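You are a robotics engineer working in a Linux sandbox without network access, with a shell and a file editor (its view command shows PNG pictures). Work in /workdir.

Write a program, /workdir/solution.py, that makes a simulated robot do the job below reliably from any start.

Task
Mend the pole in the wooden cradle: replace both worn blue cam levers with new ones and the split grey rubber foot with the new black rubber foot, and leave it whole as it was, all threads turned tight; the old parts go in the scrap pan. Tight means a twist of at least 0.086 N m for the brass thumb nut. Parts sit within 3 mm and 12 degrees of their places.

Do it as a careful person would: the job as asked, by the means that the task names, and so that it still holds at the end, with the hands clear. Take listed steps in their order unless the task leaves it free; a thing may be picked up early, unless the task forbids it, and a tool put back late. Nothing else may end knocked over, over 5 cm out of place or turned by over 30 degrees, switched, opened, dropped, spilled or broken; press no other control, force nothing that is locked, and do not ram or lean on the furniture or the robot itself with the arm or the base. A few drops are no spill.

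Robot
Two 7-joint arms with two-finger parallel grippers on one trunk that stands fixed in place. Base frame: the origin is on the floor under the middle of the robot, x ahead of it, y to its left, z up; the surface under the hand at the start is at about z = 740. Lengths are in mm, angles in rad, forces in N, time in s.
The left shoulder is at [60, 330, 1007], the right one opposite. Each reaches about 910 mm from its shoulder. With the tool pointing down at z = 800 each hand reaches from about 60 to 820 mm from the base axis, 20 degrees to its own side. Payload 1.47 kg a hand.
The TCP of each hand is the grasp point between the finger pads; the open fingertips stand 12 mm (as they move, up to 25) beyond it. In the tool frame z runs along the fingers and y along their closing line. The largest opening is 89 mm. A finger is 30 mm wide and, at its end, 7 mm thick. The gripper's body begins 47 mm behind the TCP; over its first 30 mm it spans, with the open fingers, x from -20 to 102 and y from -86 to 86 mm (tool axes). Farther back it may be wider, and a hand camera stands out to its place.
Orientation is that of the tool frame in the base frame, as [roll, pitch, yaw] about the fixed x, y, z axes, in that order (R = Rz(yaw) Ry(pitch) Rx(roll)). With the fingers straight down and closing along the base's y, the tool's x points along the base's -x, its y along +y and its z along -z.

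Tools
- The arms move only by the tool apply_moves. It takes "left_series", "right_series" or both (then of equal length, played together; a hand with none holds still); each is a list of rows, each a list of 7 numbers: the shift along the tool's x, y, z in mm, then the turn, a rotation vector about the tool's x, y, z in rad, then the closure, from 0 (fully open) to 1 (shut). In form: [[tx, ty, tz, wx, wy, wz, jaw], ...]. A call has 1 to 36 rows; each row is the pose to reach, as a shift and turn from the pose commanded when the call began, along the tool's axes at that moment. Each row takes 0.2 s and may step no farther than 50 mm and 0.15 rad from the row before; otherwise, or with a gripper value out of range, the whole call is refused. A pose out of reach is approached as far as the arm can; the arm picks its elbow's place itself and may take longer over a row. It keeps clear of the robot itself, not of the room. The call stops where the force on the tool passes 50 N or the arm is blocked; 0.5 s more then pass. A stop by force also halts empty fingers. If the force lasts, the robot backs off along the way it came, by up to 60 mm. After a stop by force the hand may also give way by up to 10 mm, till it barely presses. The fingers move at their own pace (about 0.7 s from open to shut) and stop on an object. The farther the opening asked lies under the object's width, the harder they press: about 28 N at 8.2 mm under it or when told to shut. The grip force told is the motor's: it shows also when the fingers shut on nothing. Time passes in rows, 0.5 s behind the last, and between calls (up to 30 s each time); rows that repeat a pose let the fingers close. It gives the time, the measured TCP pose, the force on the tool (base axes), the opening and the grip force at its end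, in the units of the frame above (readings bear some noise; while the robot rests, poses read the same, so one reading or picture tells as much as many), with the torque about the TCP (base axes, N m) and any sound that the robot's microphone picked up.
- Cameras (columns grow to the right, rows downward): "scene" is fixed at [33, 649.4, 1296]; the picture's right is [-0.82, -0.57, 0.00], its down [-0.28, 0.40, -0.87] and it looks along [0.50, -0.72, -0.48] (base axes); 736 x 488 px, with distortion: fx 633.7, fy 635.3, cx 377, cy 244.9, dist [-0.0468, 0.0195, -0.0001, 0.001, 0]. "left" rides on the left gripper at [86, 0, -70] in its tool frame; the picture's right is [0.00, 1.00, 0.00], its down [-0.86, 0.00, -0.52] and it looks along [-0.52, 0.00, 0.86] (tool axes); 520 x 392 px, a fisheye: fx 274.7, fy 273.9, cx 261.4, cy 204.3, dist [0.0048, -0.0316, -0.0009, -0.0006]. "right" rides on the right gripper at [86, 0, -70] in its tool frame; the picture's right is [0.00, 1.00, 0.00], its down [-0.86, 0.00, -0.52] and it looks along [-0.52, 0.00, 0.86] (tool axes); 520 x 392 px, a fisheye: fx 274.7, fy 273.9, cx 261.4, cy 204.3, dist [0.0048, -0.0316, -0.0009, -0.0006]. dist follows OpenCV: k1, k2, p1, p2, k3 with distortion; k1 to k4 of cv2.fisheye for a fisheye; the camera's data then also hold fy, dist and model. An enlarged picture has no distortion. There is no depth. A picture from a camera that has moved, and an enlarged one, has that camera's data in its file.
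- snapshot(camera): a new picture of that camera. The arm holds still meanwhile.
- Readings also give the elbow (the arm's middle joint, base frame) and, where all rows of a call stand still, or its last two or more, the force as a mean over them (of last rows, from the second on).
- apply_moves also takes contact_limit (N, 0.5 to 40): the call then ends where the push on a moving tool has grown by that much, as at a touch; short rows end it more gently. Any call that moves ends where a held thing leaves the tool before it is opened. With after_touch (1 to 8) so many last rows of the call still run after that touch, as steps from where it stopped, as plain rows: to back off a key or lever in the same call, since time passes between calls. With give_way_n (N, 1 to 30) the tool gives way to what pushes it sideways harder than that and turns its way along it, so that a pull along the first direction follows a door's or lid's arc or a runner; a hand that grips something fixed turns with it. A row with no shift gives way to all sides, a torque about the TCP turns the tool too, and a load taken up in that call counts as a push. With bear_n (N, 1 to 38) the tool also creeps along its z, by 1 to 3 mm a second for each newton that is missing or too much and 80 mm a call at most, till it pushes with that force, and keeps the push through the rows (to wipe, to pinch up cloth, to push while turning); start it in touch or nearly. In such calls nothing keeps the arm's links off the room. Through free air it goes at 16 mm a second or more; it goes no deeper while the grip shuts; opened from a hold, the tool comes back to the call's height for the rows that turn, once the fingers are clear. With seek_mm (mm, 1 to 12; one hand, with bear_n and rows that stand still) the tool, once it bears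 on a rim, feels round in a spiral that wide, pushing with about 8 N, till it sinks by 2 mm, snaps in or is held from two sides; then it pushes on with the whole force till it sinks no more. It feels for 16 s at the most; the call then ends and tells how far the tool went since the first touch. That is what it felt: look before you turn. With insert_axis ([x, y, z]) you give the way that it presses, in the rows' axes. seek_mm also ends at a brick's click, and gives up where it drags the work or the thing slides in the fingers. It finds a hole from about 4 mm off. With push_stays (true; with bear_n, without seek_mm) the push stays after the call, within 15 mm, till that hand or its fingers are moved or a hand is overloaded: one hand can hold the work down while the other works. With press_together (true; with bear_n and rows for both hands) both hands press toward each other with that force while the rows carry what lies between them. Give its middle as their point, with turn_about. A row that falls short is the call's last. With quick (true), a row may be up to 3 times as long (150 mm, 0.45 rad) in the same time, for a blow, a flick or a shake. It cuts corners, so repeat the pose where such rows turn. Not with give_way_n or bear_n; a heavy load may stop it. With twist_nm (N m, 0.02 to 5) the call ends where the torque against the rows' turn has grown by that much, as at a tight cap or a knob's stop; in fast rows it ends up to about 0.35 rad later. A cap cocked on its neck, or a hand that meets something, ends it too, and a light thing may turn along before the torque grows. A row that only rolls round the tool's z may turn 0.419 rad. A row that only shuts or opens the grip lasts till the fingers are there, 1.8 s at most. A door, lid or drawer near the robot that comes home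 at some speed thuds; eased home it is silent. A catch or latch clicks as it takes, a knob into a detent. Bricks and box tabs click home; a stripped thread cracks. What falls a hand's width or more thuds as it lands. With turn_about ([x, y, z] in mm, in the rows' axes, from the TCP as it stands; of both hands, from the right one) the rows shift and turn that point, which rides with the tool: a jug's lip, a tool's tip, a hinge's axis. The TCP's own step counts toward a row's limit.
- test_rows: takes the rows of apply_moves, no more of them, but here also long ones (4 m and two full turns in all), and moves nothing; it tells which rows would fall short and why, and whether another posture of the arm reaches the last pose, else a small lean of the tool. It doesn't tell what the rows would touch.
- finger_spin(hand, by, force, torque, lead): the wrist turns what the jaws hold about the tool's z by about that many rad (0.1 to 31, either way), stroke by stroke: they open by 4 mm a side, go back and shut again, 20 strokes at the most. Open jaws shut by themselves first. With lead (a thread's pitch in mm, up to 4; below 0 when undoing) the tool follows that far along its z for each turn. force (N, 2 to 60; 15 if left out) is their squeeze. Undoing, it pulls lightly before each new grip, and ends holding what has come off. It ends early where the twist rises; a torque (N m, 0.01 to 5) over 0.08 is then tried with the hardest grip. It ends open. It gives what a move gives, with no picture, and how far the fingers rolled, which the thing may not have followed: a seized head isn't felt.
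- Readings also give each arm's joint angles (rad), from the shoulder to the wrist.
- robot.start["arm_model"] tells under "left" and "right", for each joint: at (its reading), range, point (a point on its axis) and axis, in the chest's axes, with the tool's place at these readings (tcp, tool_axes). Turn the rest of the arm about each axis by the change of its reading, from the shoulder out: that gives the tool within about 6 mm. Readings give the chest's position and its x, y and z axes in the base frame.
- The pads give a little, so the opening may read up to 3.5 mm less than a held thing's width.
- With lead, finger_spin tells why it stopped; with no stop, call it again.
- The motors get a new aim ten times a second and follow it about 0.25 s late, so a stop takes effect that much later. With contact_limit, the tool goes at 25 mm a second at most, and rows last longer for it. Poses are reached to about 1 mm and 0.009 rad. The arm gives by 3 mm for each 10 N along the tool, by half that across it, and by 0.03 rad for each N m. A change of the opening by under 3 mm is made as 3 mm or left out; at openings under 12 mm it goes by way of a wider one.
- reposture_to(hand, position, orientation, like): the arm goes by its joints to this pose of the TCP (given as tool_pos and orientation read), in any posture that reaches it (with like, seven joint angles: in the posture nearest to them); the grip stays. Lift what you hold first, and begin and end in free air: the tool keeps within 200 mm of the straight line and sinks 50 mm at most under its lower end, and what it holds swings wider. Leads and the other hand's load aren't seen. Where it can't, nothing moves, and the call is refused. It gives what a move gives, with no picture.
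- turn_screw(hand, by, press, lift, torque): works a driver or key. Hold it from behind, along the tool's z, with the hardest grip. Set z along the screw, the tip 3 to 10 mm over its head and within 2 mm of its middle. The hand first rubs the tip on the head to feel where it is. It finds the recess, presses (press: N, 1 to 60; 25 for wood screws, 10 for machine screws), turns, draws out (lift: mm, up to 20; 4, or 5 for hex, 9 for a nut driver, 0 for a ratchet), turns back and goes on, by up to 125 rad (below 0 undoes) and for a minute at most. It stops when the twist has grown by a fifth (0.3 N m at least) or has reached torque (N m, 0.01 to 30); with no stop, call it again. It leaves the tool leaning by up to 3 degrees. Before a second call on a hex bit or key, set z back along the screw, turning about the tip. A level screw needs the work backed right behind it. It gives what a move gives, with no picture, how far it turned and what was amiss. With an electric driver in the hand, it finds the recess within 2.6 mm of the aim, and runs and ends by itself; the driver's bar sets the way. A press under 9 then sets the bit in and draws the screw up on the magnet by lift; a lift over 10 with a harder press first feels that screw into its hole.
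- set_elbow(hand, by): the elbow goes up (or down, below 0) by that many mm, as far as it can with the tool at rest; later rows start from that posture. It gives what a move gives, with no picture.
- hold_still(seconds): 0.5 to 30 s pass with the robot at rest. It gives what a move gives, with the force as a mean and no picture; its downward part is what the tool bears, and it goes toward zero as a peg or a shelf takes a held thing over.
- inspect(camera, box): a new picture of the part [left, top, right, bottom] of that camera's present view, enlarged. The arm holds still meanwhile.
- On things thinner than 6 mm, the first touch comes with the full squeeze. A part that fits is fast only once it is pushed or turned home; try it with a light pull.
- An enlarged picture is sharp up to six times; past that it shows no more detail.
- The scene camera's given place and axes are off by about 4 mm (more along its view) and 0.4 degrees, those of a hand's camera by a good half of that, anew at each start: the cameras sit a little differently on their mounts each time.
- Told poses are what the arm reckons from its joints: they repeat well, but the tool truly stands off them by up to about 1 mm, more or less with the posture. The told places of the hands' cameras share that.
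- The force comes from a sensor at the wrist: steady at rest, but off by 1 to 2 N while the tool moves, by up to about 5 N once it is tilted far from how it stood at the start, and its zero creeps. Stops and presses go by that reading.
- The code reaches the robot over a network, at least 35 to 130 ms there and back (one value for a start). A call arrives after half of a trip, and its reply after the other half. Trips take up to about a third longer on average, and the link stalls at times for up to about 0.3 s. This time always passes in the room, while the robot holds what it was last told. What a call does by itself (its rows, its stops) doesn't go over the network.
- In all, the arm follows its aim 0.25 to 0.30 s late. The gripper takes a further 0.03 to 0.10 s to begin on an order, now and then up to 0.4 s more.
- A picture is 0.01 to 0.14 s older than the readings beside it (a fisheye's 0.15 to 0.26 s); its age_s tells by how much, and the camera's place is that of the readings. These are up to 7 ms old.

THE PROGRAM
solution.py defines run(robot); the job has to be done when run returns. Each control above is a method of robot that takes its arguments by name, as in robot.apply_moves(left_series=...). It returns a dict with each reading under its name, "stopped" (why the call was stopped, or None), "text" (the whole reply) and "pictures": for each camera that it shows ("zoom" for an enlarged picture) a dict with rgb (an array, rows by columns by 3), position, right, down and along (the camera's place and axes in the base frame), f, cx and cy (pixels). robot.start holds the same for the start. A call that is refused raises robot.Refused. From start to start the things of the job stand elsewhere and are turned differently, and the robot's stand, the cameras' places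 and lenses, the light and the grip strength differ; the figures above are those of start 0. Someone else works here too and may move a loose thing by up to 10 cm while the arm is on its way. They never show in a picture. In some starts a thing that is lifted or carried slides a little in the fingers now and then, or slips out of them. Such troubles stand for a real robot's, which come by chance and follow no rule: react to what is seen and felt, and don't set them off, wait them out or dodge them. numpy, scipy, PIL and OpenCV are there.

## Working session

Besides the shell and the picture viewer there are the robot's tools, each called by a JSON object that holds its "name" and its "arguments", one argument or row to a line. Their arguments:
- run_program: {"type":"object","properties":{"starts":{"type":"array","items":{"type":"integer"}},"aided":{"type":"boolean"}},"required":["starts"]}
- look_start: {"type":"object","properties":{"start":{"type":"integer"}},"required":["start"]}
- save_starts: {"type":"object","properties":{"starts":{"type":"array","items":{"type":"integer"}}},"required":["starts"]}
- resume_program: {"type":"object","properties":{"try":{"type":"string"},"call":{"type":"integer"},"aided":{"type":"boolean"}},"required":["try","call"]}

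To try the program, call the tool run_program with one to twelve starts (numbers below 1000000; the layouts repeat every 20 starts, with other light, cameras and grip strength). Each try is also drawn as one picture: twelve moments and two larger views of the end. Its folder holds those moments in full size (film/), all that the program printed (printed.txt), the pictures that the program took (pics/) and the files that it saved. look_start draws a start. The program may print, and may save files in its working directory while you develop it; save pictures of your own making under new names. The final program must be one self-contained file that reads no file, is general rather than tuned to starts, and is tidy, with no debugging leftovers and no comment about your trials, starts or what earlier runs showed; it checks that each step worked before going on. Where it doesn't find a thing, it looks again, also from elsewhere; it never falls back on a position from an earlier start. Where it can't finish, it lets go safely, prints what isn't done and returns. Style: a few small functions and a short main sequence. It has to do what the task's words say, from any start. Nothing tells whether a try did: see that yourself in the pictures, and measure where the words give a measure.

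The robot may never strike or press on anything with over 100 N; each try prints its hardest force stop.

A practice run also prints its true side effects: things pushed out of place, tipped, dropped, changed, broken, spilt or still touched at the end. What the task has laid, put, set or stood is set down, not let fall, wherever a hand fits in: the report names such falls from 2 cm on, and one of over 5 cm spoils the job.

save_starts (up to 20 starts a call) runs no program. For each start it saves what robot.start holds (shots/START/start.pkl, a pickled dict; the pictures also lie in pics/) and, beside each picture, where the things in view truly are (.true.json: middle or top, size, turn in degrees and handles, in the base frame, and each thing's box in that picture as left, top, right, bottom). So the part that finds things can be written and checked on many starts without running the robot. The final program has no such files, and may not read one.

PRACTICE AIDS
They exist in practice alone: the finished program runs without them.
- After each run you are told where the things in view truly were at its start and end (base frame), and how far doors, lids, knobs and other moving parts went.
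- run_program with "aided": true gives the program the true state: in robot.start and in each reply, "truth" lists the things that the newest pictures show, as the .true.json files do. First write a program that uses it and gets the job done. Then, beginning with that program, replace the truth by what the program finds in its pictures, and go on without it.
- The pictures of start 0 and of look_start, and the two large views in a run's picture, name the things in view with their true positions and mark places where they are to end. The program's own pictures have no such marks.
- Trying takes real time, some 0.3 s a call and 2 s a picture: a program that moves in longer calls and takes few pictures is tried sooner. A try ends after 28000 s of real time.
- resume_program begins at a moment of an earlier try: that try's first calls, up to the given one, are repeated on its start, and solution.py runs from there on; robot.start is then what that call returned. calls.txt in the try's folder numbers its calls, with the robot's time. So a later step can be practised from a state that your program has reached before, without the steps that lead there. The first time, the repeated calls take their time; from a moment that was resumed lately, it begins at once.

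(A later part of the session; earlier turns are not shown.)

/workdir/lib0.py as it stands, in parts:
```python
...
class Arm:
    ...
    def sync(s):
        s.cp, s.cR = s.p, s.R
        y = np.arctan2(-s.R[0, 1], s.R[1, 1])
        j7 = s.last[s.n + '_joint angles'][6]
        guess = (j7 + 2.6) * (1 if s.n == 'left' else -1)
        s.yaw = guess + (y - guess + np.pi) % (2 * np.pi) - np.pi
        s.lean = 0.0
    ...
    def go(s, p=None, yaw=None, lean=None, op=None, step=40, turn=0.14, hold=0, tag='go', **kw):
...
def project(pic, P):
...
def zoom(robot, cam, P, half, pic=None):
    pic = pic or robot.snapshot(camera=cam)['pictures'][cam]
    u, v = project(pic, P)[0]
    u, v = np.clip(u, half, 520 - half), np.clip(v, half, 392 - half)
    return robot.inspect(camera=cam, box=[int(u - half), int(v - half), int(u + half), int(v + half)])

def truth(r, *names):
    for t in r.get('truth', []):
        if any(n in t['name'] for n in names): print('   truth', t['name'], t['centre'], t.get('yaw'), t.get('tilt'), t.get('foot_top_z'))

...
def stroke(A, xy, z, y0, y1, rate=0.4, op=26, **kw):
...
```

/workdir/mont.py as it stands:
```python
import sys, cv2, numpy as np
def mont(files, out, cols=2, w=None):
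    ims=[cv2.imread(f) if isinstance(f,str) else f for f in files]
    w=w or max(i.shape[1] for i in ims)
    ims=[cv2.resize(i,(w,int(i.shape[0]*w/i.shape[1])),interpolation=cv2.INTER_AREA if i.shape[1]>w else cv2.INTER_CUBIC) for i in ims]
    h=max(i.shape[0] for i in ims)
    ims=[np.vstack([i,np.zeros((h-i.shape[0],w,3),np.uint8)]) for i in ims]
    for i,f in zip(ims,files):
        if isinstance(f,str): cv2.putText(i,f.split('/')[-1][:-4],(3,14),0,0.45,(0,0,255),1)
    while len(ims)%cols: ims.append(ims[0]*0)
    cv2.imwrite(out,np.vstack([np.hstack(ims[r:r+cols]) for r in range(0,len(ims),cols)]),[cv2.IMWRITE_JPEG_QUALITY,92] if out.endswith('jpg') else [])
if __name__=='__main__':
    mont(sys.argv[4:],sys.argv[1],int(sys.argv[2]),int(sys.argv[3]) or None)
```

```bash
cd /workdir; grep -vE "^(back|open|turn)" runs/009_start0/printed.txt | sed 's/j7[^o]*op/op/; s/T \[[^]]*\]//; s/\[[- 0-9]*\] F/F/' | cut -c1-130 | tail -n +24 | head -120 > tmp/o.txt; grep -E "^turn" runs/009_start0/printed.txt | cut -c1-140 | head -20 | awk 'NR%3==1'; head -75 tmp/o.txt
```

```text
turn l t 15.7 [486.7, 20.0, 828.6] err [ 0.7  0.  -0. ] [-4 -1  0] F [-0.21, 0.09, 0.27] T [0.02, 0.0, 0.01] j7 0.037 op 15.2 27.7  
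turn l t 35.1 [486.0, 19.7, 829.7] err [ 0.  -0.3  0.1] [1 2 3] F [-0.31, -0.26, 0.09] T [-0.02, -0.04, 0.01] j7 0.045 op 15.6 27.9  
turn l t 54.8 [486.3, 20.0, 830.6] err [0.3 0.  0.1] [1 2 2] F [-0.39, -0.34, 0.31] T [0.03, -0.01, 0.02] j7 0.045 op 15.6 28.1  
turn l t 74.4 [486.4, 20.2, 830.9] err [ 0.4  0.2 -0.6] [-1  1  2] F [-0.05, -0.02, 0.31] T [0.03, -0.04, 0.01] j7 0.047 op 15.6 28.3  
turn l t 93.8 [486.3, 20.1, 832.4] err [ 0.3  0.1 -0. ] [-1 -2  2] F [0.28, -0.2, 0.37] T [0.04, -0.02, 0.01] j7 0.058 op 15.6 27.6  
turn l t 113.1 [485.9, 19.8, 833.1] err [-0.1 -0.2 -0.3] [-2  1  3] F [0.02, 0.09, 0.56] T [-0.01, 0.02, 0.0] j7 0.056 op 15.6 28.1  
turn l t 146.3 [486.1, -54.8, 829.0] err [0.1 0.2 0.4] [1 0 5] F [-0.13, 0.19, 0.81] T [-0.02, -0.04, 0.01] j7 0.12 op 15.2 28.0  
   truth worn blue cam lever [488.0, 39.0, 797.0] -87.0 11 [784.0, 811.0]
   truth worn blue cam lever [488.0, -36.0, 797.0] -89.0 11 [784.0, 811.0]
go l t 264.0 [410.0, -25.1, 859.9] err [ 0.  -0.1 -0.1] F [-0.2, 0.2, 0.2]  op 15.6 28.3  
go l t 265.0 [410.2, -25.2, 789.7] err [ 0.2 -0.2 -0.3] F [0.1, -0.1, -0.1]  op 15.6 27.9  
go l t 266.7 [410.0, -25.5, 784.9] err [ 0.  -0.5  0. ] F [-0.2, 0.0, 0.4]  op 15.6 28.2 stopped in row 6 (left hand): the force o
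go l t 267.9 [410.0, -25.5, 784.8] err [ 0.  -0.5 -0.1] F [-0.33, 0.05, 0.27]  op 29.6 0.0  
go l t 268.8 [410.0, -24.5, 860.6] err [0.  0.5 0.6] F [-0.3, 0.2, 0.2]  op 29.6 0.1  
go r t 270.2 [508.3, -189.9, 878.6] err [ 0.3  0.1 -1.4] F [0.0, -0.5, 0.2]  op 44.9 0.0  
go r t 273.8 [507.8, -191.0, 805.4] err [-0.2 -1.  -0.6] F [0.6, -0.7, 0.0]  op 44.9 0.0  
go r t 275.3 [507.7, -191.0, 805.5] err [-0.3 -1.  -0.5] F [0.52, -0.74, 0.08]  op 22.6 28.2  
go l t 276.5 [494.9, 56.7, 869.5] err [-0.1 -0.3 -0.5] F [0.0, -0.2, 0.0]  op 23.8 0.1  
   truth worn blue cam lever [487.0, 39.0, 797.0] -87.0 11 [784.0, 811.0]
   truth worn blue cam lever [488.0, -36.0, 797.0] -89.0 11 [784.0, 811.0]
go l t 277.5 [495.0, 57.1, 830.3] err [0.  0.1 0.3] F [-0.2, -0.2, 0.2]  op 23.8 0.0  
go l t 279.2 [495.0, 56.5, 823.0] err [ 0.  -0.5  0. ] F [-0.3, 0.3, 0.6]  op 24.2 0.0 stopped in row 5 (left hand): the force on 
go l t 280.0 [495.1, 56.7, 823.8] err [ 0.1 -0.3  0. ] F [-0.1, -0.1, 0.2]  op 24.2 0.1  
go l t 281.6 [492.9, 56.8, 823.6] err [-2.1 -0.2 -0.2] F [-3.56, 1.06, 1.66]  op 5.5 26.5  
go l t 283.1 [492.3, 57.0, 825.8] err [-2.7  0.  -2. ] F [-2.96, -0.23, -1.89]  op 5.5 26.5  
   truth worn blue cam lever [487.0, 39.0, 800.0] -84.0 10 [786.0, 813.0]
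   truth worn blue cam lever [488.0, -36.0, 798.0] -89.0 11 [784.0, 811.0]
go l t 284.8 [492.3, 56.7, 829.0] err [-2.7 -0.3 -2.8] F [-3.46, 0.35, -2.02]  op 5.5 26.6  
   truth worn blue cam lever [487.0, 39.0, 803.0] -84.0 10 [789.0, 816.0]
   truth worn blue cam lever [488.0, -36.0, 798.0] -89.0 11 [784.0, 811.0]
go l t 286.4 [492.6, 57.0, 833.5] err [-2.4  0.  -2.3] F [-3.98, 0.78, -1.39]  op 5.5 26.8  
   truth worn blue cam lever [488.0, 39.0, 807.0] -84.0 10 [794.0, 821.0]
   truth worn blue cam lever [488.0, -36.0, 797.0] -89.0 11 [784.0, 811.0]
go l t 288.0 [492.8, 57.4, 837.3] err [-2.2  0.4 -2.5] F [-4.06, 0.92, -1.21]  op 5.5 26.9  
   truth worn blue cam lever [488.0, 39.0, 811.0] -84.0 10 [797.0, 825.0]
   truth worn blue cam lever [488.0, -36.0, 797.0] -89.0 11 [784.0, 811.0]
go l t 289.6 [495.2, 56.9, 844.0] err [ 0.2 -0.1  0.2] F [-0.32, 0.14, 0.0]  op 5.5 26.7  
   truth worn blue cam lever [491.0, 39.0, 818.0] -84.0 10 [804.0, 831.0]
   truth worn blue cam lever [488.0, -36.0, 797.0] -89.0 11 [784.0, 811.0]
go l t 290.4 [495.1, 57.2, 873.1] err [ 0.1  0.2 -0.7] F [-0.6, -0.1, 0.1]  op 5.5 26.4  
go l t 291.4 [449.7, 57.1, 869.6] err [-0.3  0.1 -0.4] F [-0.1, 0.1, 0.2]  op 5.5 26.3  
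go l t 292.6 [450.0, 149.9, 869.7] err [ 0.  -0.1 -0.3] F [-0.3, 0.1, -0.1]  op 5.5 26.5  
go l t 293.6 [449.9, 149.7, 804.6] err [-0.1 -0.3 -0.4] F [-0.4, 0.2, -0.3]  op 5.5 26.5  
go l t 295.9 [450.1, 150.0, 794.9] err [0.1 0.  0. ] F [-0.3, 0.0, 0.2]  op 5.5 26.6 stopped in row 9 (left hand): the force on th
go l t 297.1 [450.1, 150.0, 794.9] err [0.1 0.  0. ] F [-0.38, 0.07, 0.25]  op 24.2 0.0  
go l t 298.0 [450.2, 149.3, 875.2] err [ 0.2 -0.7  0.3] F [-0.4, -0.1, 0.0]  op 24.2 0.1  
go l t 299.6 [494.8, -18.2, 869.5] err [-0.2 -0.2 -0.5] F [-0.1, -0.1, 0.0]  op 24.2 0.1  
   truth worn blue cam lever [446.0, 132.0, 764.0] -83.0 0 [755.0, 773.0]
   truth worn blue cam lever [488.0, -36.0, 797.0] -89.0 11 [784.0, 811.0]
go l t 300.5 [495.6, -17.8, 830.6] err [0.6 0.2 0.6] F [0.1, -0.2, -0.1]  op 24.2 0.1  
go l t 302.2 [495.1, -18.2, 822.8] err [ 0.1 -0.2  0. ] F [-0.7, 0.3, 0.4]  op 24.2 0.1 stopped in row 5 (left hand): the force on
go l t 302.9 [495.2, -18.2, 823.9] err [ 0.2 -0.2  0.3] F [-0.4, 0.4, -0.1]  op 24.2 0.0  
go l t 304.3 [492.9, -18.3, 823.6] err [-2.1 -0.3  0. ] F [-3.54, 1.26, 1.42]  op 5.5 26.4  
go l t 305.9 [492.3, -17.8, 825.3] err [-2.7  0.2 -2.3] F [-3.28, 0.65, -1.95]  op 5.5 26.4  
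   truth worn blue cam lever [446.0, 132.0, 764.0] -83.0 0 [755.0, 773.0]
   truth worn blue cam lever [488.0, -36.0, 799.0] -84.0 10 [785.0, 813.0]
go l t 307.5 [492.3, -18.1, 829.4] err [-2.7 -0.1 -2.2] F [-3.53, 0.92, -2.06]  op 5.5 26.6  
   truth worn blue cam lever [446.0, 132.0, 764.0] -83.0 0 [755.0, 773.0]
   truth worn blue cam lever [488.0, -36.0, 803.0] -84.0 10 [790.0, 817.0]
go l t 309.1 [492.6, -17.8, 833.2] err [-2.4  0.2 -2.4] F [-4.01, 1.18, -1.63]  op 5.5 26.7  
   truth worn blue cam lever [446.0, 132.0, 764.0] -83.0 0 [755.0, 773.0]
   truth worn blue cam lever [488.0, -36.0, 807.0] -84.0 10 [793.0, 821.0]
go l t 310.7 [492.8, -17.8, 837.7] err [-2.2  0.2 -1.9] F [-3.98, 1.29, -1.25]  op 5.5 27.0  
   truth worn blue cam lever [446.0, 132.0, 764.0] -83.0 0 [755.0, 773.0]
   truth worn blue cam lever [488.0, -36.0, 811.0] -84.0 10 [798.0, 825.0]
go l t 312.4 [495.6, -18.3, 843.9] err [ 0.6 -0.3  0.3] F [-0.34, 0.2, 0.01]  op 5.5 26.9  
   truth worn blue cam lever [446.0, 132.0, 764.0] -83.0 0 [755.0, 773.0]
   truth worn blue cam lever [491.0, -37.0, 817.0] -83.0 10 [804.0, 831.0]
go l t 313.2 [494.5, -17.9, 873.0] err [-0.5  0.1 -0.6] F [-0.6, 0.4, -0.2]  op 5.5 26.9  
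go l t 314.2 [449.5, -17.7, 869.7] err [-0.5  0.3 -0.3] F [-0.5, 0.2, 0.0]  op 5.5 27.0  
go l t 315.1 [449.8, 37.6, 869.4] err [-0.2  0.1 -0.6] F [-0.3, 0.0, -0.3]  op 5.5 25.9  
go l t 316.2 [450.4, 37.9, 805.1] err [0.4 0.4 0.1] F [-0.3, 0.1, -0.1]  op 5.5 26.8  
go l t 318.6 [450.1, 37.5, 794.9] err [0.1 0.  0. ] F [-0.3, 0.0, 0.1]  op 5.5 26.7 stopped in row 9 (left hand): the force on the
go l t 319.9 [450.1, 37.5, 794.9] err [0.1 0.  0. ] F [-0.38, 0.15, 0.15]  op 24.2 0.0  
go l t 320.9 [449.8, 37.6, 874.6] err [-0.2  0.1 -0.3] F [-0.4, 0.0, 0.0]  op 24.2 0.1  
go r t 322.1 [507.7, -190.9, 805.6] err [-0.3 -0.9 -0.4] F [0.4, -0.73, -0.31]  op 45.2 0.2  
go r t 323.1 [507.1, -190.8, 885.4] err [-0.9 -0.8 -0.6] F [0.5, -0.6, -0.1]  op 45.2 0.0  
go r t 325.2 [420.2, -300.1, 950.2] err [ 0.2 -0.1  0.2] F [0.6, -0.6, -0.1]  op 45.2 0.1  
   truth brass thumb nut [411.0, 20.0, 761.0] -26.0 0 [755.0, 767.0]
   truth brass thumb nut [410.0, -26.0, 761.0] -27.0 0 [755.0, 767.0]
   truth worn blue cam lever [446.0, 132.0, 764.0] -83.0 0 [755.0, 773.0]
   truth worn blue cam lever [446.0, 19.0, 764.0] -82.0 0 [755.0, 773.0]
```

```bash
cd /workdir; cat > dev.py <<'EOF'
import json, cv2, numpy as np, glob
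from lib0 import project
def load(f):
    f=f.replace('.png','').replace('.json','')
    p={k:(np.array(v) if isinstance(v,list) else v) for k,v in json.load(open(f+'.json')).items()}
    p['rgb']=cv2.imread(f+'.png')[:,:,::-1].copy()
    return p
def ortho(pic,c,half,res,z,ex=(0,1,0),ey=(1,0,0)):
    n=int(2*half/res); a=(np.arange(n)-(n-1)/2)*res
    X,Y=np.meshgrid(a,a)
    P=np.array([c[0],c[1],z])+X.reshape(-1,1)*np.array(ex)+Y.reshape(-1,1)*np.array(ey)
    uv=project(pic,P).astype(np.float32).reshape(n,n,2)
    return cv2.remap(pic['rgb'],uv[...,0],uv[...,1],cv2.INTER_LINEAR)
def grid(im,half,res,step=5):
    im=im.copy(); n=im.shape[0]
    for k in range(-int(half//step),int(half//step)+1):
        q=int(round((n-1)/2+k*step/res))
        ov=im.copy(); cv2.line(ov,(q,0),(q,n),(255,0,0),1); cv2.line(ov,(0,q),(n,q),(255,0,0),1); im=cv2.addWeighted(ov,0.35,im,0.65,0)
        cv2.putText(im,str(k*step),(q+1,10),0,0.35,(255,255,0),1); cv2.putText(im,str(k*step),(1,q-1),0,0.35,(255,255,0),1)
    return im
EOF
python3 - <<'EOF'
from dev import *
from mont import mont
p=load(sorted(glob.glob('runs/006_start0/pics/*zoom.png'))[0])
print({k:v for k,v in p.items() if k!='rgb'})
ims=[grid(ortho(p,[408,130],32,0.08,z),32,0.08)[200:620,:,::-1].copy() for z in (770,779)]
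F=sorted(glob.glob('runs/002_start0/pics/*zoom.png'))
p=load('runs/002_start0/pics/024_zoom.png')
ims.append(grid(ortho(p,[490,40],32,0.08,800,ex=(0.24,0.97,0),ey=(0,0,-1)),32,0.08)[200:620,:,::-1].copy())
p=load('runs/007_start0/pics/053_zoom.png')
ims.append(grid(ortho(p,[408,-90],32,0.08,767),32,0.08)[190:610,:,::-1].copy())
p=load('runs/007_start0/pics/045_zoom.png')
ims.append(grid(ortho(p,[508,-170],32,0.08,787),32,0.08)[190:610,:,::-1].copy())
p=load('runs/007_start0/pics/005_zoom.png')
ims.append(grid(ortho(p,[508,-180],32,0.08,787),32,0.08)[190:610,:,::-1].copy())
mont(ims,'tmp/a.jpg',2)
EOF
```

```text
{'position': array([396.8, 127.6, 905. ]), 'right': array([-5.e-04,  1.e+00,  7.e-04]), 'down': array([0.8558, 0.    , 0.5174]), 'along': array([ 5.174e-01,  8.000e-04, -8.558e-01]), 'f': 1079.9, 'cx': 256.9, 'cy': 832.7, 'age_s': 0.194}
```

View /workdir/tmp/a.jpg

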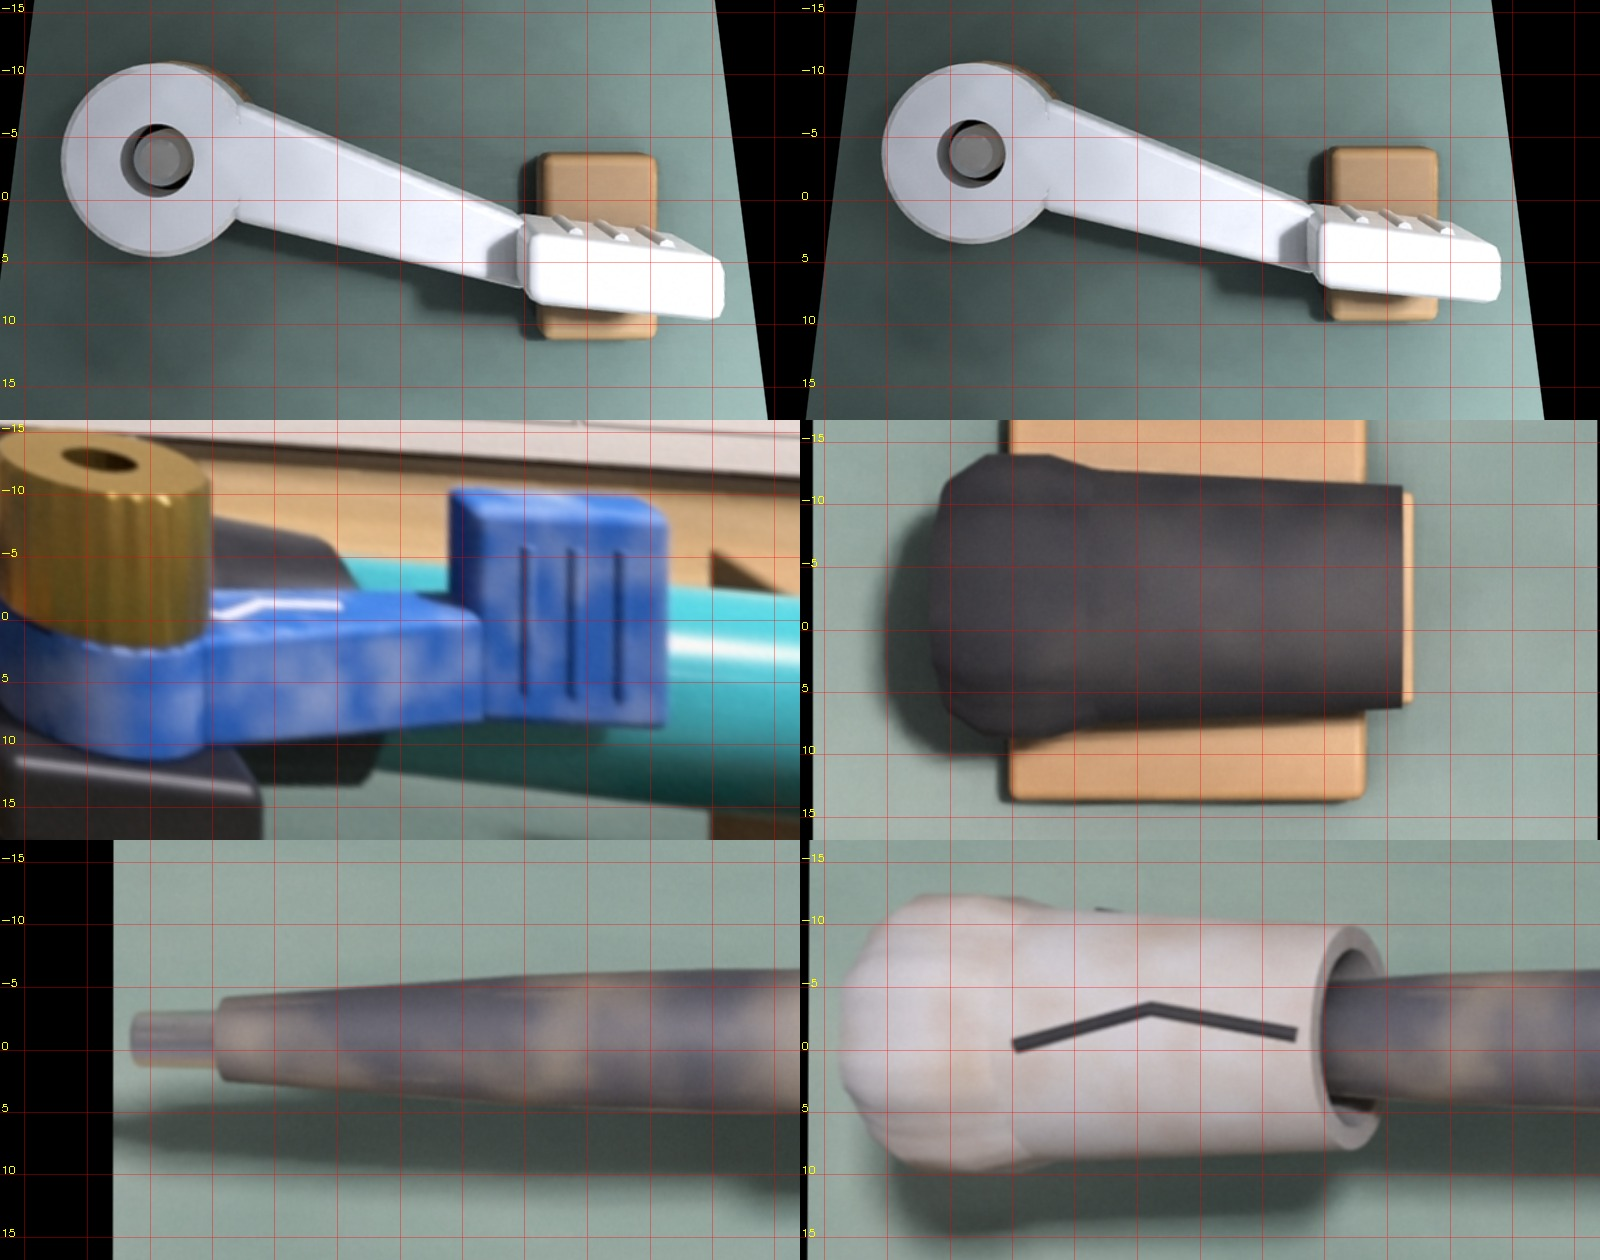

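```bash
cd /workdir; grep -n " 32[45]\.[0-9] s" runs/009_start0/calls.txt; cat lib0.py > solution.py; cat >> solution.py <<'EOF'

def run(robot):
    L, R = Arm(robot, 'left'), Arm(robot, 'right')
    Q = np.pi / 2 - np.radians(6)
    for y, src in [(20, 210), (-55, 110)]:
        L.go([416.3, src + 36.4, 850], Q, op=24)
        L.go([416.3, src + 36.4, 795.3], step=10, hold=1)
        L.go(op=0, hold=2)
        L.go(L.cp + [0, 0, 14], step=2, hold=2)
        L.go(L.cp + [0, 0, 50], hold=2)
        truth(zoom(robot, 'left', L.cp + [-9, -30, -25], 60), 'white')
        L.go([494.6, y + 36.4, 860], hold=2)
        L.go([494.6, y + 36.4, 844], hold=2)
        truth(zoom(robot, 'left', [486, y, 815], 60), 'white')
        L.go([494.6, y + 36.4, 820], step=1, contact_limit=1.5)
        truth(zoom(robot, 'left', [486, y + 10, 800], 70), 'white')
        L.go(op=14, hold=2)
        L.go(L.cp + [0, 0, 40], hold=2)
        truth(zoom(robot, 'left', [486, y + 10, 800], 70), 'white')
    for y, src in [(20, [410.7, 20.3]), (-55, [410, -25.6])]:
        L.go([*src, 860], 2.8, op=26)
        L.go([*src, 784.5], step=10, hold=1)
        L.go(op=0, hold=1)
        L.go([*src, 850], step=10)
        L.go([486.3, y, 850], hold=1)
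        truth(zoom(robot, 'left', [486, y, 815], 50), 'nut')
        L.go([486.3, y, 840], hold=1)
        L.go([486.3, y, 825], step=1, contact_limit=2)
        truth(zoom(robot, 'left', [486, y, 815], 50), 'nut', 'white')
        z = L.cp[2] - 0.5
        for k in range(22):
            z, r = stroke(L, [486.3, y], z, 2.8, 0.3, twist_nm=0.06)
            z = max(z, 828.3)
            if k % 2: truth(robot.snapshot(camera='left'), 'nut', 'white')
            if r['stopped']: break
        if y == 20:
            L.go(yaw=2.8, turn=0.4, hold=1)
            L.go(op=0, hold=1)
            for k in range(40):
                L.go(yaw=L.yaw - 0.05, hold=3, tag='creep')
                if 'heard' in L.last: break
            L.go(op=26)
        else:
            L.last = robot.finger_spin(hand='left', by=3, lead=0.8, torque=0.12); print(L.last['text']); L.sync()
        truth(robot.snapshot(camera='left'), 'nut', 'white')
        L.go(L.cp + [0, 0, 40])
EOF
```

```text
188:188 325.2 s apply_moves
189:189 325.2 s snapshot
```

{"name": "resume_program", "arguments": {
  "try": "009_start0",
  "call": 189,
  "aided": true
}}

```text
start 0: the program ran to its end; ended at 482 s after 119 calls; force stops 0; side effects: none; picture: runs/010_start0/film.png
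truly, at the start (base frame, mm): white cam lever middle [410.0, 228.0, 770.0], turned -90.0 degrees; white cam lever middle [410.0, 128.0, 770.0], turned -90.0 degrees; brass thumb nut middle [486.0, 20.0, 805.0], turned -90.0 degrees; brass thumb nut middle [486.0, -55.0, 805.0], turned -90.0 degrees; black rubber foot middle [408.0, -90.0, 767.0], turned -90.0 degrees; worn blue cam lever middle [488.0, 38.0, 799.0], turned -90.0 degrees; worn blue cam lever middle [488.0, -37.0, 799.0], turned -90.0 degrees; split grey rubber foot middle [508.0, -184.0, 787.0], turned 180.0 degrees; scrap pan middle [507.0, -390.0, 773.0], turned 86.0 degrees; teal hire pole middle [500.0, 135.0, 793.0], turned -90.0 degrees; pole service board middle [458.0, 40.0, 769.0], turned -90.0 degrees
truly, at the end (base frame, mm): white cam lever middle [488.0, 38.0, 797.0], turned -89.0 degrees; white cam lever middle [487.0, -37.0, 797.0], turned -88.0 degrees; brass thumb nut middle [486.0, 19.0, 809.0], turned -85.0 degrees; brass thumb nut middle [486.0, -56.0, 809.0], turned 168.0 degrees; black rubber foot middle [408.0, -90.0, 767.0], turned -90.0 degrees; worn blue cam lever middle [446.0, 131.0, 764.0], turned -83.0 degrees; worn blue cam lever middle [446.0, 19.0, 764.0], turned -82.0 degrees; split grey rubber foot middle [508.0, -185.0, 787.0], turned 180.0 degrees; scrap pan middle [507.0, -390.0, 773.0], turned 86.0 degrees; pole service board middle [458.0, 40.0, 769.0], turned -90.0 degrees; teal hire pole middle [500.0, 134.0, 793.0], turned -90.0 degrees; pole leaflet middle [794.0, 89.0, 873.0], turned -93.0 degrees; green hiking shorts middle [529.0, -642.0, 773.0], its own corners (two of the hem, then the upper outer ends) [[482.0, -632.0, 741.0], [487.0, -749.0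, 741.0], [596.0, -764.0, 745.0], [622.0, -615.0, 743.0]], the middle of its top edge [551.0, -719.0, 741.0], 19% lying open
 F [-0.6, 0.2, -0.2] T [-0.01, -0.08, -0.01] j7 0.218 op 15.6 27.7  
   truth brass thumb nut [486.0, 19.0, 809.0] -85.0 0 [803.0, 815.0]
   truth brass thumb nut [487.0, -55.0, 826.0] -27.0 0 [820.0, 832.0]
go l t 467.5 [487.0, -54.8, 839.7] err [ 0.7  0.2 -0.3] [0 0 7] F [-0.6, 0.2, -0.2] T [-0.02, -0.09, 0.0] j7 0.213 op 15.6 27.7  
go l t 469.1 [486.9, -55.0, 836.5] err [0.6 0.  0. ] [0 0 7] F [-0.6, 0.3, -0.3] T [-0.03, -0.1, -0.01] j7 0.211 op 15.6 28.4 stopped in row 5 (left hand): the force on the tool changed by as much 
   truth white cam lever [488.0, 38.0, 797.0] -88.0 11 [784.0, 811.0]
   truth white cam lever [488.0, -37.0, 797.0] -88.0 11 [784.0, 811.0]
   truth brass thumb nut [486.0, 19.0, 809.0] -85.0 0 [803.0, 815.0]
   truth brass thumb nut [487.0, -55.0, 813.0] -27.0 0 [807.0, 819.0]
back l t 470.9 [486.9, -54.9, 836.5] err [0.6 0.1 0.5] [0 0 7] F [-0.51, 0.28, -0.08] T [-0.01, -0.08, -0.01] j7 0.211 op 16.0 27.7  
turn l t 471.9 [486.7, -55.2, 836.5] err [0. 0. 0.] [0 0 0] F [-0.2, 0.0, -0.2] T [-0.01, -0.01, 0.01] j7 -0.089 op 16.0 27.7 stopped in row 3 (left hand): the torque grew by the amount asked; the 
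open l t 473.2 [486.7, -55.2, 836.5] err [0. 0. 0.] [ 1 -1  0] F [-0.6, 0.3, 0.0] T [-0.03, -0.1, 0.0] j7 -0.089 op 26.1 0.1  
t: 481.4
left_tool_pos: [486.5, -55.1, 836.1]
left_orientation: [3.14, 0.004, 2.604]
left_ft_force: [-0.5, 0.0, 0.1]
left_mean force: [-0.63, 0.16, 0.06]
left_wrist_torque: [0.01, -0.08, -0.01]
left_opening: 25.0
left_grasp_force: 0.0
left_joint angles: [0.335, 0.541, 0.466, 1.761, -0.3, 0.908, -2.749]
left_elbow: [233.1, 245.0, 1234.0]
right_tool_pos: [419.9, -299.7, 950.0]
right_orientation: [-3.141, -0.005, -1.571]
right_ft_force: [0.5, -0.8, 0.0]
right_mean force: [0.48, -0.76, -0.13]
right_wrist_torque: [0.11, 0.07, 0.01]
right_opening: 45.2
right_grasp_force: 0.1
right_joint angles: [0.332, -0.356, -0.225, 2.438, -0.096, 1.052, 1.738]
right_elbow: [13.2, -358.8, 1299.0]
chest position: [-0.1, 0.1, 1007.0]
chest axes: [[1.0, 0.0, 0.0], [0.0, 1.0, 0.0], [0.0, 0.0, 1.0]]
fingers rolled: 3.002
strokes: 2
   truth white cam lever [488.0, 38.0, 797.0] -89.0 11 [784.0, 811.0]
   truth white cam lever [487.0, -37.0, 797.0] -88.0 11 [784.0, 811.0]
   truth brass thumb nut [486.0, 19.0, 809.0] -85.0 0 [803.0, 815.0]
   truth brass thumb nut [486.0, -56.0, 809.0] 168.0 0 [803.0, 815.0]
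go l t 482.2 [486.6, -54.5, 876.2] err [0.1 0.6 0.1] [2 1 0] F [-0.7, 0.7, -0.2] T [-0.07, -0.12, 0.0] j7 -2.773 op 25.0 0.0
```

```bash
cd /workdir; grep -vE "^(back|open)" runs/010_start0/printed.txt | sed 's/j7[^o]*op/op/;  s/\[[- 0-9]*\] F/F/' | cut -c1-135 | grep -vE "761.0\] |770.0\] " | head -150
```

```text
go l t 327.1 [415.5, 246.8, 849.5] err [-0.8  0.4 -0.5] F [-0.3, 0.2, 0.0] T [0.02, -0.05, -0.01] op 24.2 0.0  
go l t 329.0 [415.8, 246.4, 794.6] err [-0.5  0.  -0.7] F [-0.2, -0.1, 0.2] T [0.03, -0.05, 0.0] op 24.2 0.1  
go l t 330.4 [415.8, 246.4, 794.7] err [-0.5  0.  -0.6] F [-0.26, 0.07, 0.38] T [0.01, -0.07, -0.01] op 5.5 26.6  
go l t 332.8 [416.0, 246.5, 808.9] err [-0.3  0.1 -0.4] F [-0.3, 0.02, -0.23] T [0.0, -0.08, -0.01] op 5.5 26.1  
go l t 334.1 [415.8, 246.6, 859.4] err [-0.5  0.2  0.1] F [-0.5, 0.04, 0.21] T [0.04, -0.03, -0.01] op 5.5 26.5  
   truth white cam lever [410.0, 228.0, 835.0] -89.0 1 [825.0, 844.0]
go l t 336.4 [494.6, 56.2, 859.8] err [ 0.  -0.2 -0.2] F [-0.15, -0.28, -0.03] T [0.02, -0.05, -0.02] op 5.5 26.3  
go l t 337.6 [494.7, 56.4, 844.0] err [0.1 0.  0. ] F [-0.2, -0.06, -0.23] T [0.0, -0.07, -0.01] op 5.5 26.8  
   truth white cam lever [489.0, 38.0, 819.0] -89.0 1 [810.0, 829.0]
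go l t 342.9 [494.1, 56.4, 823.4] err [-0.5  0.   0. ] F [-0.5, 0.0, 0.5] T [0.03, -0.04, 0.0] op 5.5 26.4 stopped in row 23 (left hand
   truth white cam lever [488.0, 38.0, 799.0] -89.0 1 [790.0, 808.0]
go l t 344.4 [494.1, 56.4, 823.4] err [-0.5  0.   0. ] F [-0.39, 0.02, 0.11] T [0.02, -0.09, 0.01] op 14.0 0.0  
go l t 345.5 [494.1, 55.9, 863.8] err [-0.5 -0.5  0.4] F [-0.69, 0.39, 0.18] T [0.02, -0.07, 0.0] op 14.0 0.0  
   truth white cam lever [488.0, 39.0, 797.0] -88.0 11 [784.0, 811.0]
go l t 347.1 [415.3, 146.9, 849.3] err [-1.   0.5 -0.7] F [-0.8, -0.2, 0.1] T [0.05, -0.12, 0.0] op 24.2 0.0  
go l t 349.1 [415.6, 146.1, 795.4] err [-0.7 -0.3  0.1] F [-0.4, 0.2, 0.1] T [-0.01, -0.06, -0.01] op 24.2 0.2  
go l t 350.7 [415.6, 146.1, 795.5] err [-0.7 -0.3  0.2] F [-0.42, 0.11, -0.1] T [0.02, -0.07, -0.01] op 5.5 26.8  
go l t 353.1 [415.6, 146.2, 809.1] err [-0.7 -0.2 -0.2] F [-0.46, 0.06, -0.18] T [0.02, -0.1, -0.01] op 5.5 25.8  
go l t 354.4 [416.0, 146.7, 859.5] err [-0.3  0.3  0.2] F [-0.44, 0.37, 0.14] T [-0.01, -0.07, 0.0] op 5.5 26.5  
   truth white cam lever [488.0, 39.0, 797.0] -88.0 11 [784.0, 811.0]
   truth white cam lever [410.0, 129.0, 834.0] -89.0 1 [825.0, 843.0]
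go l t 356.5 [494.3, -19.1, 859.8] err [-0.3 -0.5 -0.2] F [-0.09, -0.43, -0.25] T [0.03, -0.08, 0.0] op 5.5 26.5  
go l t 357.7 [494.2, -18.4, 844.4] err [-0.4  0.2  0.4] F [-0.37, -0.08, -0.23] T [0.02, -0.1, 0.0] op 5.5 26.5  
   truth white cam lever [488.0, 39.0, 797.0] -88.0 11 [784.0, 811.0]
   truth white cam lever [488.0, -36.0, 819.0] -89.0 0 [810.0, 828.0]
go l t 362.8 [494.7, -19.1, 823.9] err [ 0.1 -0.5  0. ] F [-0.3, 0.1, 0.2] T [0.0, -0.07, 0.01] op 5.5 26.8 stopped in row 22 (left han
   truth white cam lever [488.0, 39.0, 797.0] -88.0 11 [784.0, 811.0]
   truth white cam lever [489.0, -37.0, 799.0] -89.0 0 [790.0, 808.0]
go l t 364.2 [494.7, -19.1, 823.9] err [ 0.1 -0.5  0. ] F [-0.53, 0.08, -0.12] T [0.02, -0.1, 0.0] op 14.0 0.0  
go l t 365.4 [494.5, -18.1, 863.9] err [-0.1  0.5  0. ] F [-0.62, -0.12, 0.53] T [0.01, -0.07, -0.02] op 14.0 0.1  
   truth white cam lever [488.0, 39.0, 797.0] -88.0 11 [784.0, 811.0]
   truth white cam lever [488.0, -36.0, 797.0] -89.0 11 [784.0, 811.0]
go l t 368.1 [410.5, 19.9, 860.7] err [-0.2 -0.4  0.7] F [-0.3, -0.2, -0.4] T [0.04, -0.05, -0.02] op 26.1 0.1  
go l t 370.5 [410.7, 20.3, 784.4] err [ 0.   0.  -0.1] F [-0.3, 0.3, -0.3] T [-0.02, -0.05, -0.01] op 26.1 0.1  
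go l t 371.6 [410.7, 20.3, 784.5] err [0. 0. 0.] F [-0.53, 0.03, -0.18] T [0.03, -0.07, 0.0] op 15.6 27.8  
go l t 373.6 [410.6, 20.7, 850.3] err [-0.1  0.4  0.3] F [-0.2, 0.1, -0.4] T [0.01, -0.03, -0.02] op 15.6 28.3  
go l t 374.8 [486.0, 19.8, 850.3] err [-0.3 -0.2  0.3] F [-0.3, 0.2, -0.4] T [-0.01, -0.06, -0.01] op 15.6 28.1  
   truth brass thumb nut [486.0, 20.0, 827.0] -26.0 0 [821.0, 833.0]
go l t 375.9 [486.6, 19.9, 840.1] err [ 0.3 -0.1  0.1] F [-0.5, -0.1, -0.2] T [0.04, -0.09, -0.01] op 15.6 27.8  
go l t 378.3 [486.0, 19.9, 833.2] err [-0.3 -0.1  0. ] F [-0.2, -0.1, 0.1] T [0.02, -0.08, -0.01] op 15.6 28.1 stopped in row 9 (left h
   truth white cam lever [488.0, 38.0, 797.0] -88.0 11 [784.0, 811.0]
   truth white cam lever [488.0, -37.0, 797.0] -89.0 11 [784.0, 811.0]
   truth brass thumb nut [486.0, 20.0, 810.0] -26.0 0 [804.0, 816.0]
turn l t 383.9 [486.1, 19.9, 832.8] err [-0.2 -0.1  0.4] F [-0.28, -0.02, -0.05] T [0.03, -0.06, -0.02] op 15.6 27.8  
turn l t 390.8 [486.3, 20.0, 831.9] err [ 0.   0.  -0.2] F [-0.51, 0.09, -0.07] T [0.07, -0.05, -0.02] op 15.6 27.9  
   truth white cam lever [488.0, 38.0, 797.0] -88.0 11 [784.0, 811.0]
   truth white cam lever [488.0, -37.0, 797.0] -89.0 11 [784.0, 811.0]
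   truth brass thumb nut [486.0, 20.0, 809.0] 48.0 0 [803.0, 815.0]
turn l t 396.1 [486.2, 19.7, 831.9] err [0. 0. 0.] F [-0.2, 0.0, 0.0] T [-0.01, -0.06, 0.0] op 15.6 28.4 stopped in row 3 (left hand): 
go l t 397.8 [485.5, 19.8, 831.6] err [-0.7  0.1 -0.3] F [-0.3, 0.1, -0.1] T [0.01, -0.07, -0.03] op 25.7 0.0  
go l t 399.2 [485.5, 19.7, 831.6] err [-0.7  0.  -0.3] F [-0.35, 0.06, -0.05] T [0.02, -0.1, -0.03] op 16.0 27.7  
creep l t 400.5 [485.5, 19.7, 831.6] err [-0.7  0.  -0.3] F [-0.43, 0.04, -0.06] T [-0.01, -0.08, -0.01] op 16.0 27.9  
creep l t 401.9 [485.5, 19.8, 831.6] err [-0.7  0.1 -0.3] F [-0.52, 0.15, -0.12] T [0.0, -0.06, -0.01] op 16.0 27.4  
creep l t 403.3 [485.5, 19.8, 831.6] err [-0.7  0.1 -0.3] F [-0.39, 0.19, -0.12] T [0.04, -0.08, -0.01] op 16.0 27.9  
creep l t 404.6 [485.5, 19.8, 831.6] err [-0.7  0.1 -0.3] F [-0.5, 0.07, -0.05] T [0.02, -0.09, -0.02] op 16.0 27.7  
creep l t 406.0 [485.6, 19.8, 831.6] err [-0.6  0.1 -0.3] F [-0.43, 0.15, 0.03] T [0.0, -0.06, -0.02] op 16.0 27.8  
creep l t 407.4 [485.6, 19.8, 831.6] err [-0.6  0.1 -0.3] F [-0.43, 0.34, 0.0] T [-0.02, -0.09, -0.01] op 16.0 27.3  
creep l t 408.8 [485.6, 19.8, 831.6] err [-0.6  0.1 -0.3] F [-0.51, 0.2, -0.03] T [0.0, -0.06, -0.01] op 16.0 28.0  
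creep l t 410.1 [485.6, 19.9, 831.5] err [-0.6  0.2 -0.4] F [-0.54, 0.23, -0.1] T [0.02, -0.06, 0.0] op 16.0 27.6  
creep l t 411.5 [485.6, 19.9, 831.5] err [-0.6  0.2 -0.4] F [-0.34, 0.39, -0.13] T [0.02, -0.04, -0.01] op 16.0 28.1  
creep l t 412.9 [485.6, 19.9, 831.5] err [-0.6  0.2 -0.4] F [-0.46, 0.25, 0.01] T [0.01, -0.1, -0.02] op 16.0 28.4  
creep l t 414.2 [485.6, 19.9, 831.5] err [-0.6  0.2 -0.4] F [-0.66, 0.02, -0.05] T [-0.03, -0.1, 0.0] op 16.0 27.9  
creep l t 415.6 [485.6, 19.9, 831.5] err [-0.6  0.2 -0.4] F [-0.47, 0.5, -0.12] T [0.01, -0.1, -0.01] op 16.0 27.8  
creep l t 417.0 [485.6, 19.9, 831.5] err [-0.6  0.2 -0.4] F [-0.31, 0.42, 0.01] T [0.0, -0.06, 0.0] op 16.0 28.0  
creep l t 418.4 [485.7, 19.9, 831.5] err [-0.5  0.2 -0.4] F [-0.66, -0.02, -0.07] T [0.01, -0.07, -0.01] op 16.0 28.3  
creep l t 419.7 [485.7, 19.9, 831.5] err [-0.5  0.2 -0.4] F [-0.36, 0.26, -0.03] T [0.0, -0.07, -0.01] op 16.0 28.4  
creep l t 421.1 [485.7, 19.9, 831.5] err [-0.5  0.2 -0.4] F [-0.33, 0.44, -0.09] T [-0.03, -0.11, -0.01] op 16.0 27.7  
creep l t 422.5 [485.7, 19.9, 831.5] err [-0.5  0.2 -0.4] F [-0.59, -0.03, 0.05] T [0.01, -0.06, 0.0] op 16.0 27.7  
creep l t 423.8 [485.7, 20.0, 831.5] err [-0.5  0.3 -0.4] F [-0.46, 0.31, -0.02] T [-0.01, -0.08, -0.02] op 16.0 28.0  
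creep l t 425.2 [485.7, 19.9, 831.5] err [-0.5  0.2 -0.4] F [-0.24, 0.54, -0.06] T [-0.01, -0.1, 0.01] op 16.0 27.7  
creep l t 426.6 [485.8, 20.0, 831.4] err [-0.4  0.3 -0.5] F [-0.47, 0.33, -0.13] T [-0.02, -0.06, -0.01] op 16.0 28.3  
creep l t 427.9 [485.8, 20.0, 831.4] err [-0.4  0.3 -0.5] F [-0.5, -0.05, -0.11] T [-0.04, -0.08, -0.01] op 16.0 27.8  
creep l t 429.3 [485.8, 20.0, 831.4] err [-0.4  0.3 -0.5] F [-0.31, 0.47, -0.24] T [0.0, -0.1, -0.01] op 16.0 27.8  
creep l t 430.7 [485.8, 20.0, 831.4] err [-0.4  0.3 -0.5] F [-0.31, 0.42, -0.32] T [0.0, -0.06, 0.0] op 16.0 28.3  
creep l t 432.1 [485.8, 20.0, 831.4] err [-0.4  0.3 -0.5] F [-0.47, 0.42, -0.08] T [-0.02, -0.08, -0.01] op 16.0 27.9  
creep l t 433.4 [485.9, 20.0, 831.4] err [-0.3  0.3 -0.5] F [-0.62, -0.02, -0.23] T [-0.01, -0.08, 0.01] op 16.0 27.9  
creep l t 434.8 [485.9, 20.0, 831.4] err [-0.3  0.3 -0.5] F [-0.36, 0.41, -0.15] T [-0.02, -0.08, 0.0] op 16.0 28.4  
creep l t 436.2 [486.0, 20.0, 831.4] err [-0.2  0.3 -0.5] F [-0.31, 0.4, -0.17] T [-0.02, -0.06, 0.0] op 16.0 27.9  
creep l t 437.6 [486.0, 20.0, 831.4] err [-0.2  0.3 -0.5] F [-0.56, -0.04, -0.29] T [0.02, -0.11, -0.02] op 16.0 28.1  
creep l t 438.9 [486.0, 20.0, 831.4] err [-0.2  0.3 -0.5] F [-0.31, 0.24, -0.12] T [-0.01, -0.12, 0.01] op 16.0 27.8  
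creep l t 440.3 [486.0, 20.0, 831.4] err [-0.2  0.3 -0.5] F [-0.28, 0.32, -0.23] T [0.04, -0.09, -0.02] op 16.0 27.8  
creep l t 441.7 [486.0, 19.9, 831.5] err [-0.2  0.2 -0.4] F [-0.51, -0.06, -0.16] T [-0.01, -0.07, -0.01] op 16.0 27.4  
creep l t 443.1 [486.0, 19.9, 831.5] err [-0.2  0.2 -0.4] F [-0.34, 0.12, -0.13] T [-0.01, -0.09, -0.02] op 16.0 27.8  
creep l t 444.4 [486.0, 19.9, 831.5] err [-0.2  0.2 -0.4] F [-0.34, 0.36, -0.24] T [-0.01, -0.1, 0.0] op 16.0 27.8  
creep l t 445.8 [486.0, 19.9, 831.5] err [-0.2  0.2 -0.4] F [-0.56, 0.17, -0.24] T [-0.01, -0.07, 0.0] op 16.0 27.9  
creep l t 447.2 [486.0, 19.9, 831.5] err [-0.2  0.2 -0.4] F [-0.48, 0.01, -0.13] T [-0.02, -0.1, 0.01] op 16.0 27.9  
creep l t 448.5 [486.0, 19.8, 831.4] err [-0.2  0.1 -0.5] F [-0.39, 0.33, -0.21] T [0.01, -0.1, -0.03] op 16.0 28.1  
creep l t 449.9 [486.1, 19.8, 831.4] err [-0.1  0.1 -0.5] F [-0.37, 0.05, -0.22] T [0.03, -0.07, 0.0] op 16.0 27.7  
creep l t 451.3 [486.1, 19.8, 831.4] err [-0.1  0.1 -0.5] F [-0.48, -0.14, -0.1] T [0.0, -0.08, 0.01] op 16.0 28.2  
creep l t 452.6 [486.1, 19.8, 831.4] err [-0.1  0.1 -0.5] F [-0.24, 0.15, -0.21] T [0.01, -0.07, 0.0] op 16.0 27.9  
creep l t 454.0 [486.1, 19.8, 831.4] err [-0.1  0.1 -0.5] F [-0.24, 0.31, -0.18] T [0.0, -0.05, -0.01] op 16.0 28.2  
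go l t 455.0 [486.2, 19.8, 832.1] err [0.  0.1 0.2] F [-0.25, 0.14, -0.23] T [0.0, -0.09, -0.01] op 26.1 0.0  
   truth white cam lever [487.0, 38.0, 797.0] -88.0 11 [784.0, 811.0]
   truth white cam lever [488.0, -37.0, 797.0] -88.0 11 [784.0, 811.0]
   truth brass thumb nut [486.0, 19.0, 809.0] -85.0 0 [803.0, 815.0]
go l t 455.8 [485.9, 19.8, 872.2] err [-0.3  0.1  0.3] F [-0.9, -0.1, 0.0] T [0.03, -0.15, 0.0] op 26.1 0.0  
go l t 459.5 [410.4, -26.0, 859.7] err [ 0.4 -0.4 -0.3] F [-0.6, -0.2, -0.1] T [0.06, -0.1, 0.0] op 26.1 0.0  
go l t 461.9 [410.2, -25.7, 784.4] err [ 0.2 -0.1 -0.1] F [-0.3, 0.2, -0.2] T [0.01, -0.05, -0.01] op 26.1 0.1  
go l t 463.0 [410.2, -25.7, 784.5] err [ 0.2 -0.1  0. ] F [-0.51, 0.22, -0.02] T [-0.04, -0.06, -0.01] op 15.6 27.9  
go l t 465.0 [410.1, -26.0, 850.4] err [ 0.1 -0.4  0.4] F [-0.6, 0.2, -0.4] T [0.0, -0.1, -0.02] op 15.6 27.7  
go l t 466.4 [486.7, -55.0, 849.7] err [ 0.4  0.  -0.3] F [-0.6, 0.2, -0.2] T [-0.01, -0.08, -0.01] op 15.6 27.7  
   truth brass thumb nut [486.0, 19.0, 809.0] -85.0 0 [803.0, 815.0]
   truth brass thumb nut [487.0, -55.0, 826.0] -27.0 0 [820.0, 832.0]
go l t 467.5 [487.0, -54.8, 839.7] err [ 0.7  0.2 -0.3] F [-0.6, 0.2, -0.2] T [-0.02, -0.09, 0.0] op 15.6 27.7  
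go l t 469.1 [486.9, -55.0, 836.5] err [0.6 0.  0. ] F [-0.6, 0.3, -0.3] T [-0.03, -0.1, -0.01] op 15.6 28.4 stopped in row 5 (left han
   truth white cam lever [488.0, 38.0, 797.0] -88.0 11 [784.0, 811.0]
   truth white cam lever [488.0, -37.0, 797.0] -88.0 11 [784.0, 811.0]
   truth brass thumb nut [486.0, 19.0, 809.0] -85.0 0 [803.0, 815.0]
   truth brass thumb nut [487.0, -55.0, 813.0] -27.0 0 [807.0, 819.0]
turn l t 471.9 [486.7, -55.2, 836.5] err [0. 0. 0.] F [-0.2, 0.0, -0.2] T [-0.01, -0.01, 0.01] op 16.0 27.7 stopped in row 3 (left hand
t: 481.4
left_tool_pos: [486.5, -55.1, 836.1]
left_orientation: [3.14, 0.004, 2.604]
left_ft_force: [-0.5, 0.0, 0.1]
left_mean force: [-0.63, 0.16, 0.06]
left_wrist_torque: [0.01, -0.08, -0.01]
left_opening: 25.0
left_grasp_force: 0.0
left_joint angles: [0.335, 0.541, 0.466, 1.761, -0.3, 0.908, -2.749]
left_elbow: [233.1, 245.0, 1234.0]
right_tool_pos: [419.9, -299.7, 950.0]
right_orientation: [-3.141, -0.005, -1.571]
right_ft_force: [0.5, -0.8, 0.0]
right_mean force: [0.48, -0.76, -0.13]
right_wrist_torque: [0.11, 0.07, 0.01]
right_opening: 45.2
right_grasp_force: 0.1
right_joint angles: [0.332, -0.356, -0.225, 2.438, -0.096, 1.052, 1.738]
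right_elbow: [13.2, -358.8, 1299.0]
chest position: [-0.1, 0.1, 1007.0]
chest axes: [[1.0, 0.0, 0.0], [0.0, 1.0, 0.0], [0.0, 0.0, 1.0]]
fingers rolled: 3.002
strokes: 2
   truth white cam lever [488.0, 38.0, 797.0] -89.0 11 [784.0, 811.0]
   truth white cam lever [487.0, -37.0, 797.0] -88.0 11 [784.0, 811.0]
   truth brass thumb nut [486.0, 19.0, 809.0] -85.0 0 [803.0, 815.0]
   truth brass thumb nut [486.0, -56.0, 809.0] 168.0 0 [803.0, 815.0]
go l t 482.2 [486.6, -54.5, 876.2] err [0.1 0.6 0.1] F [-0.7, 0.7, -0.2] T [-0.07, -0.12, 0.0] op 25.0 0.0  
```

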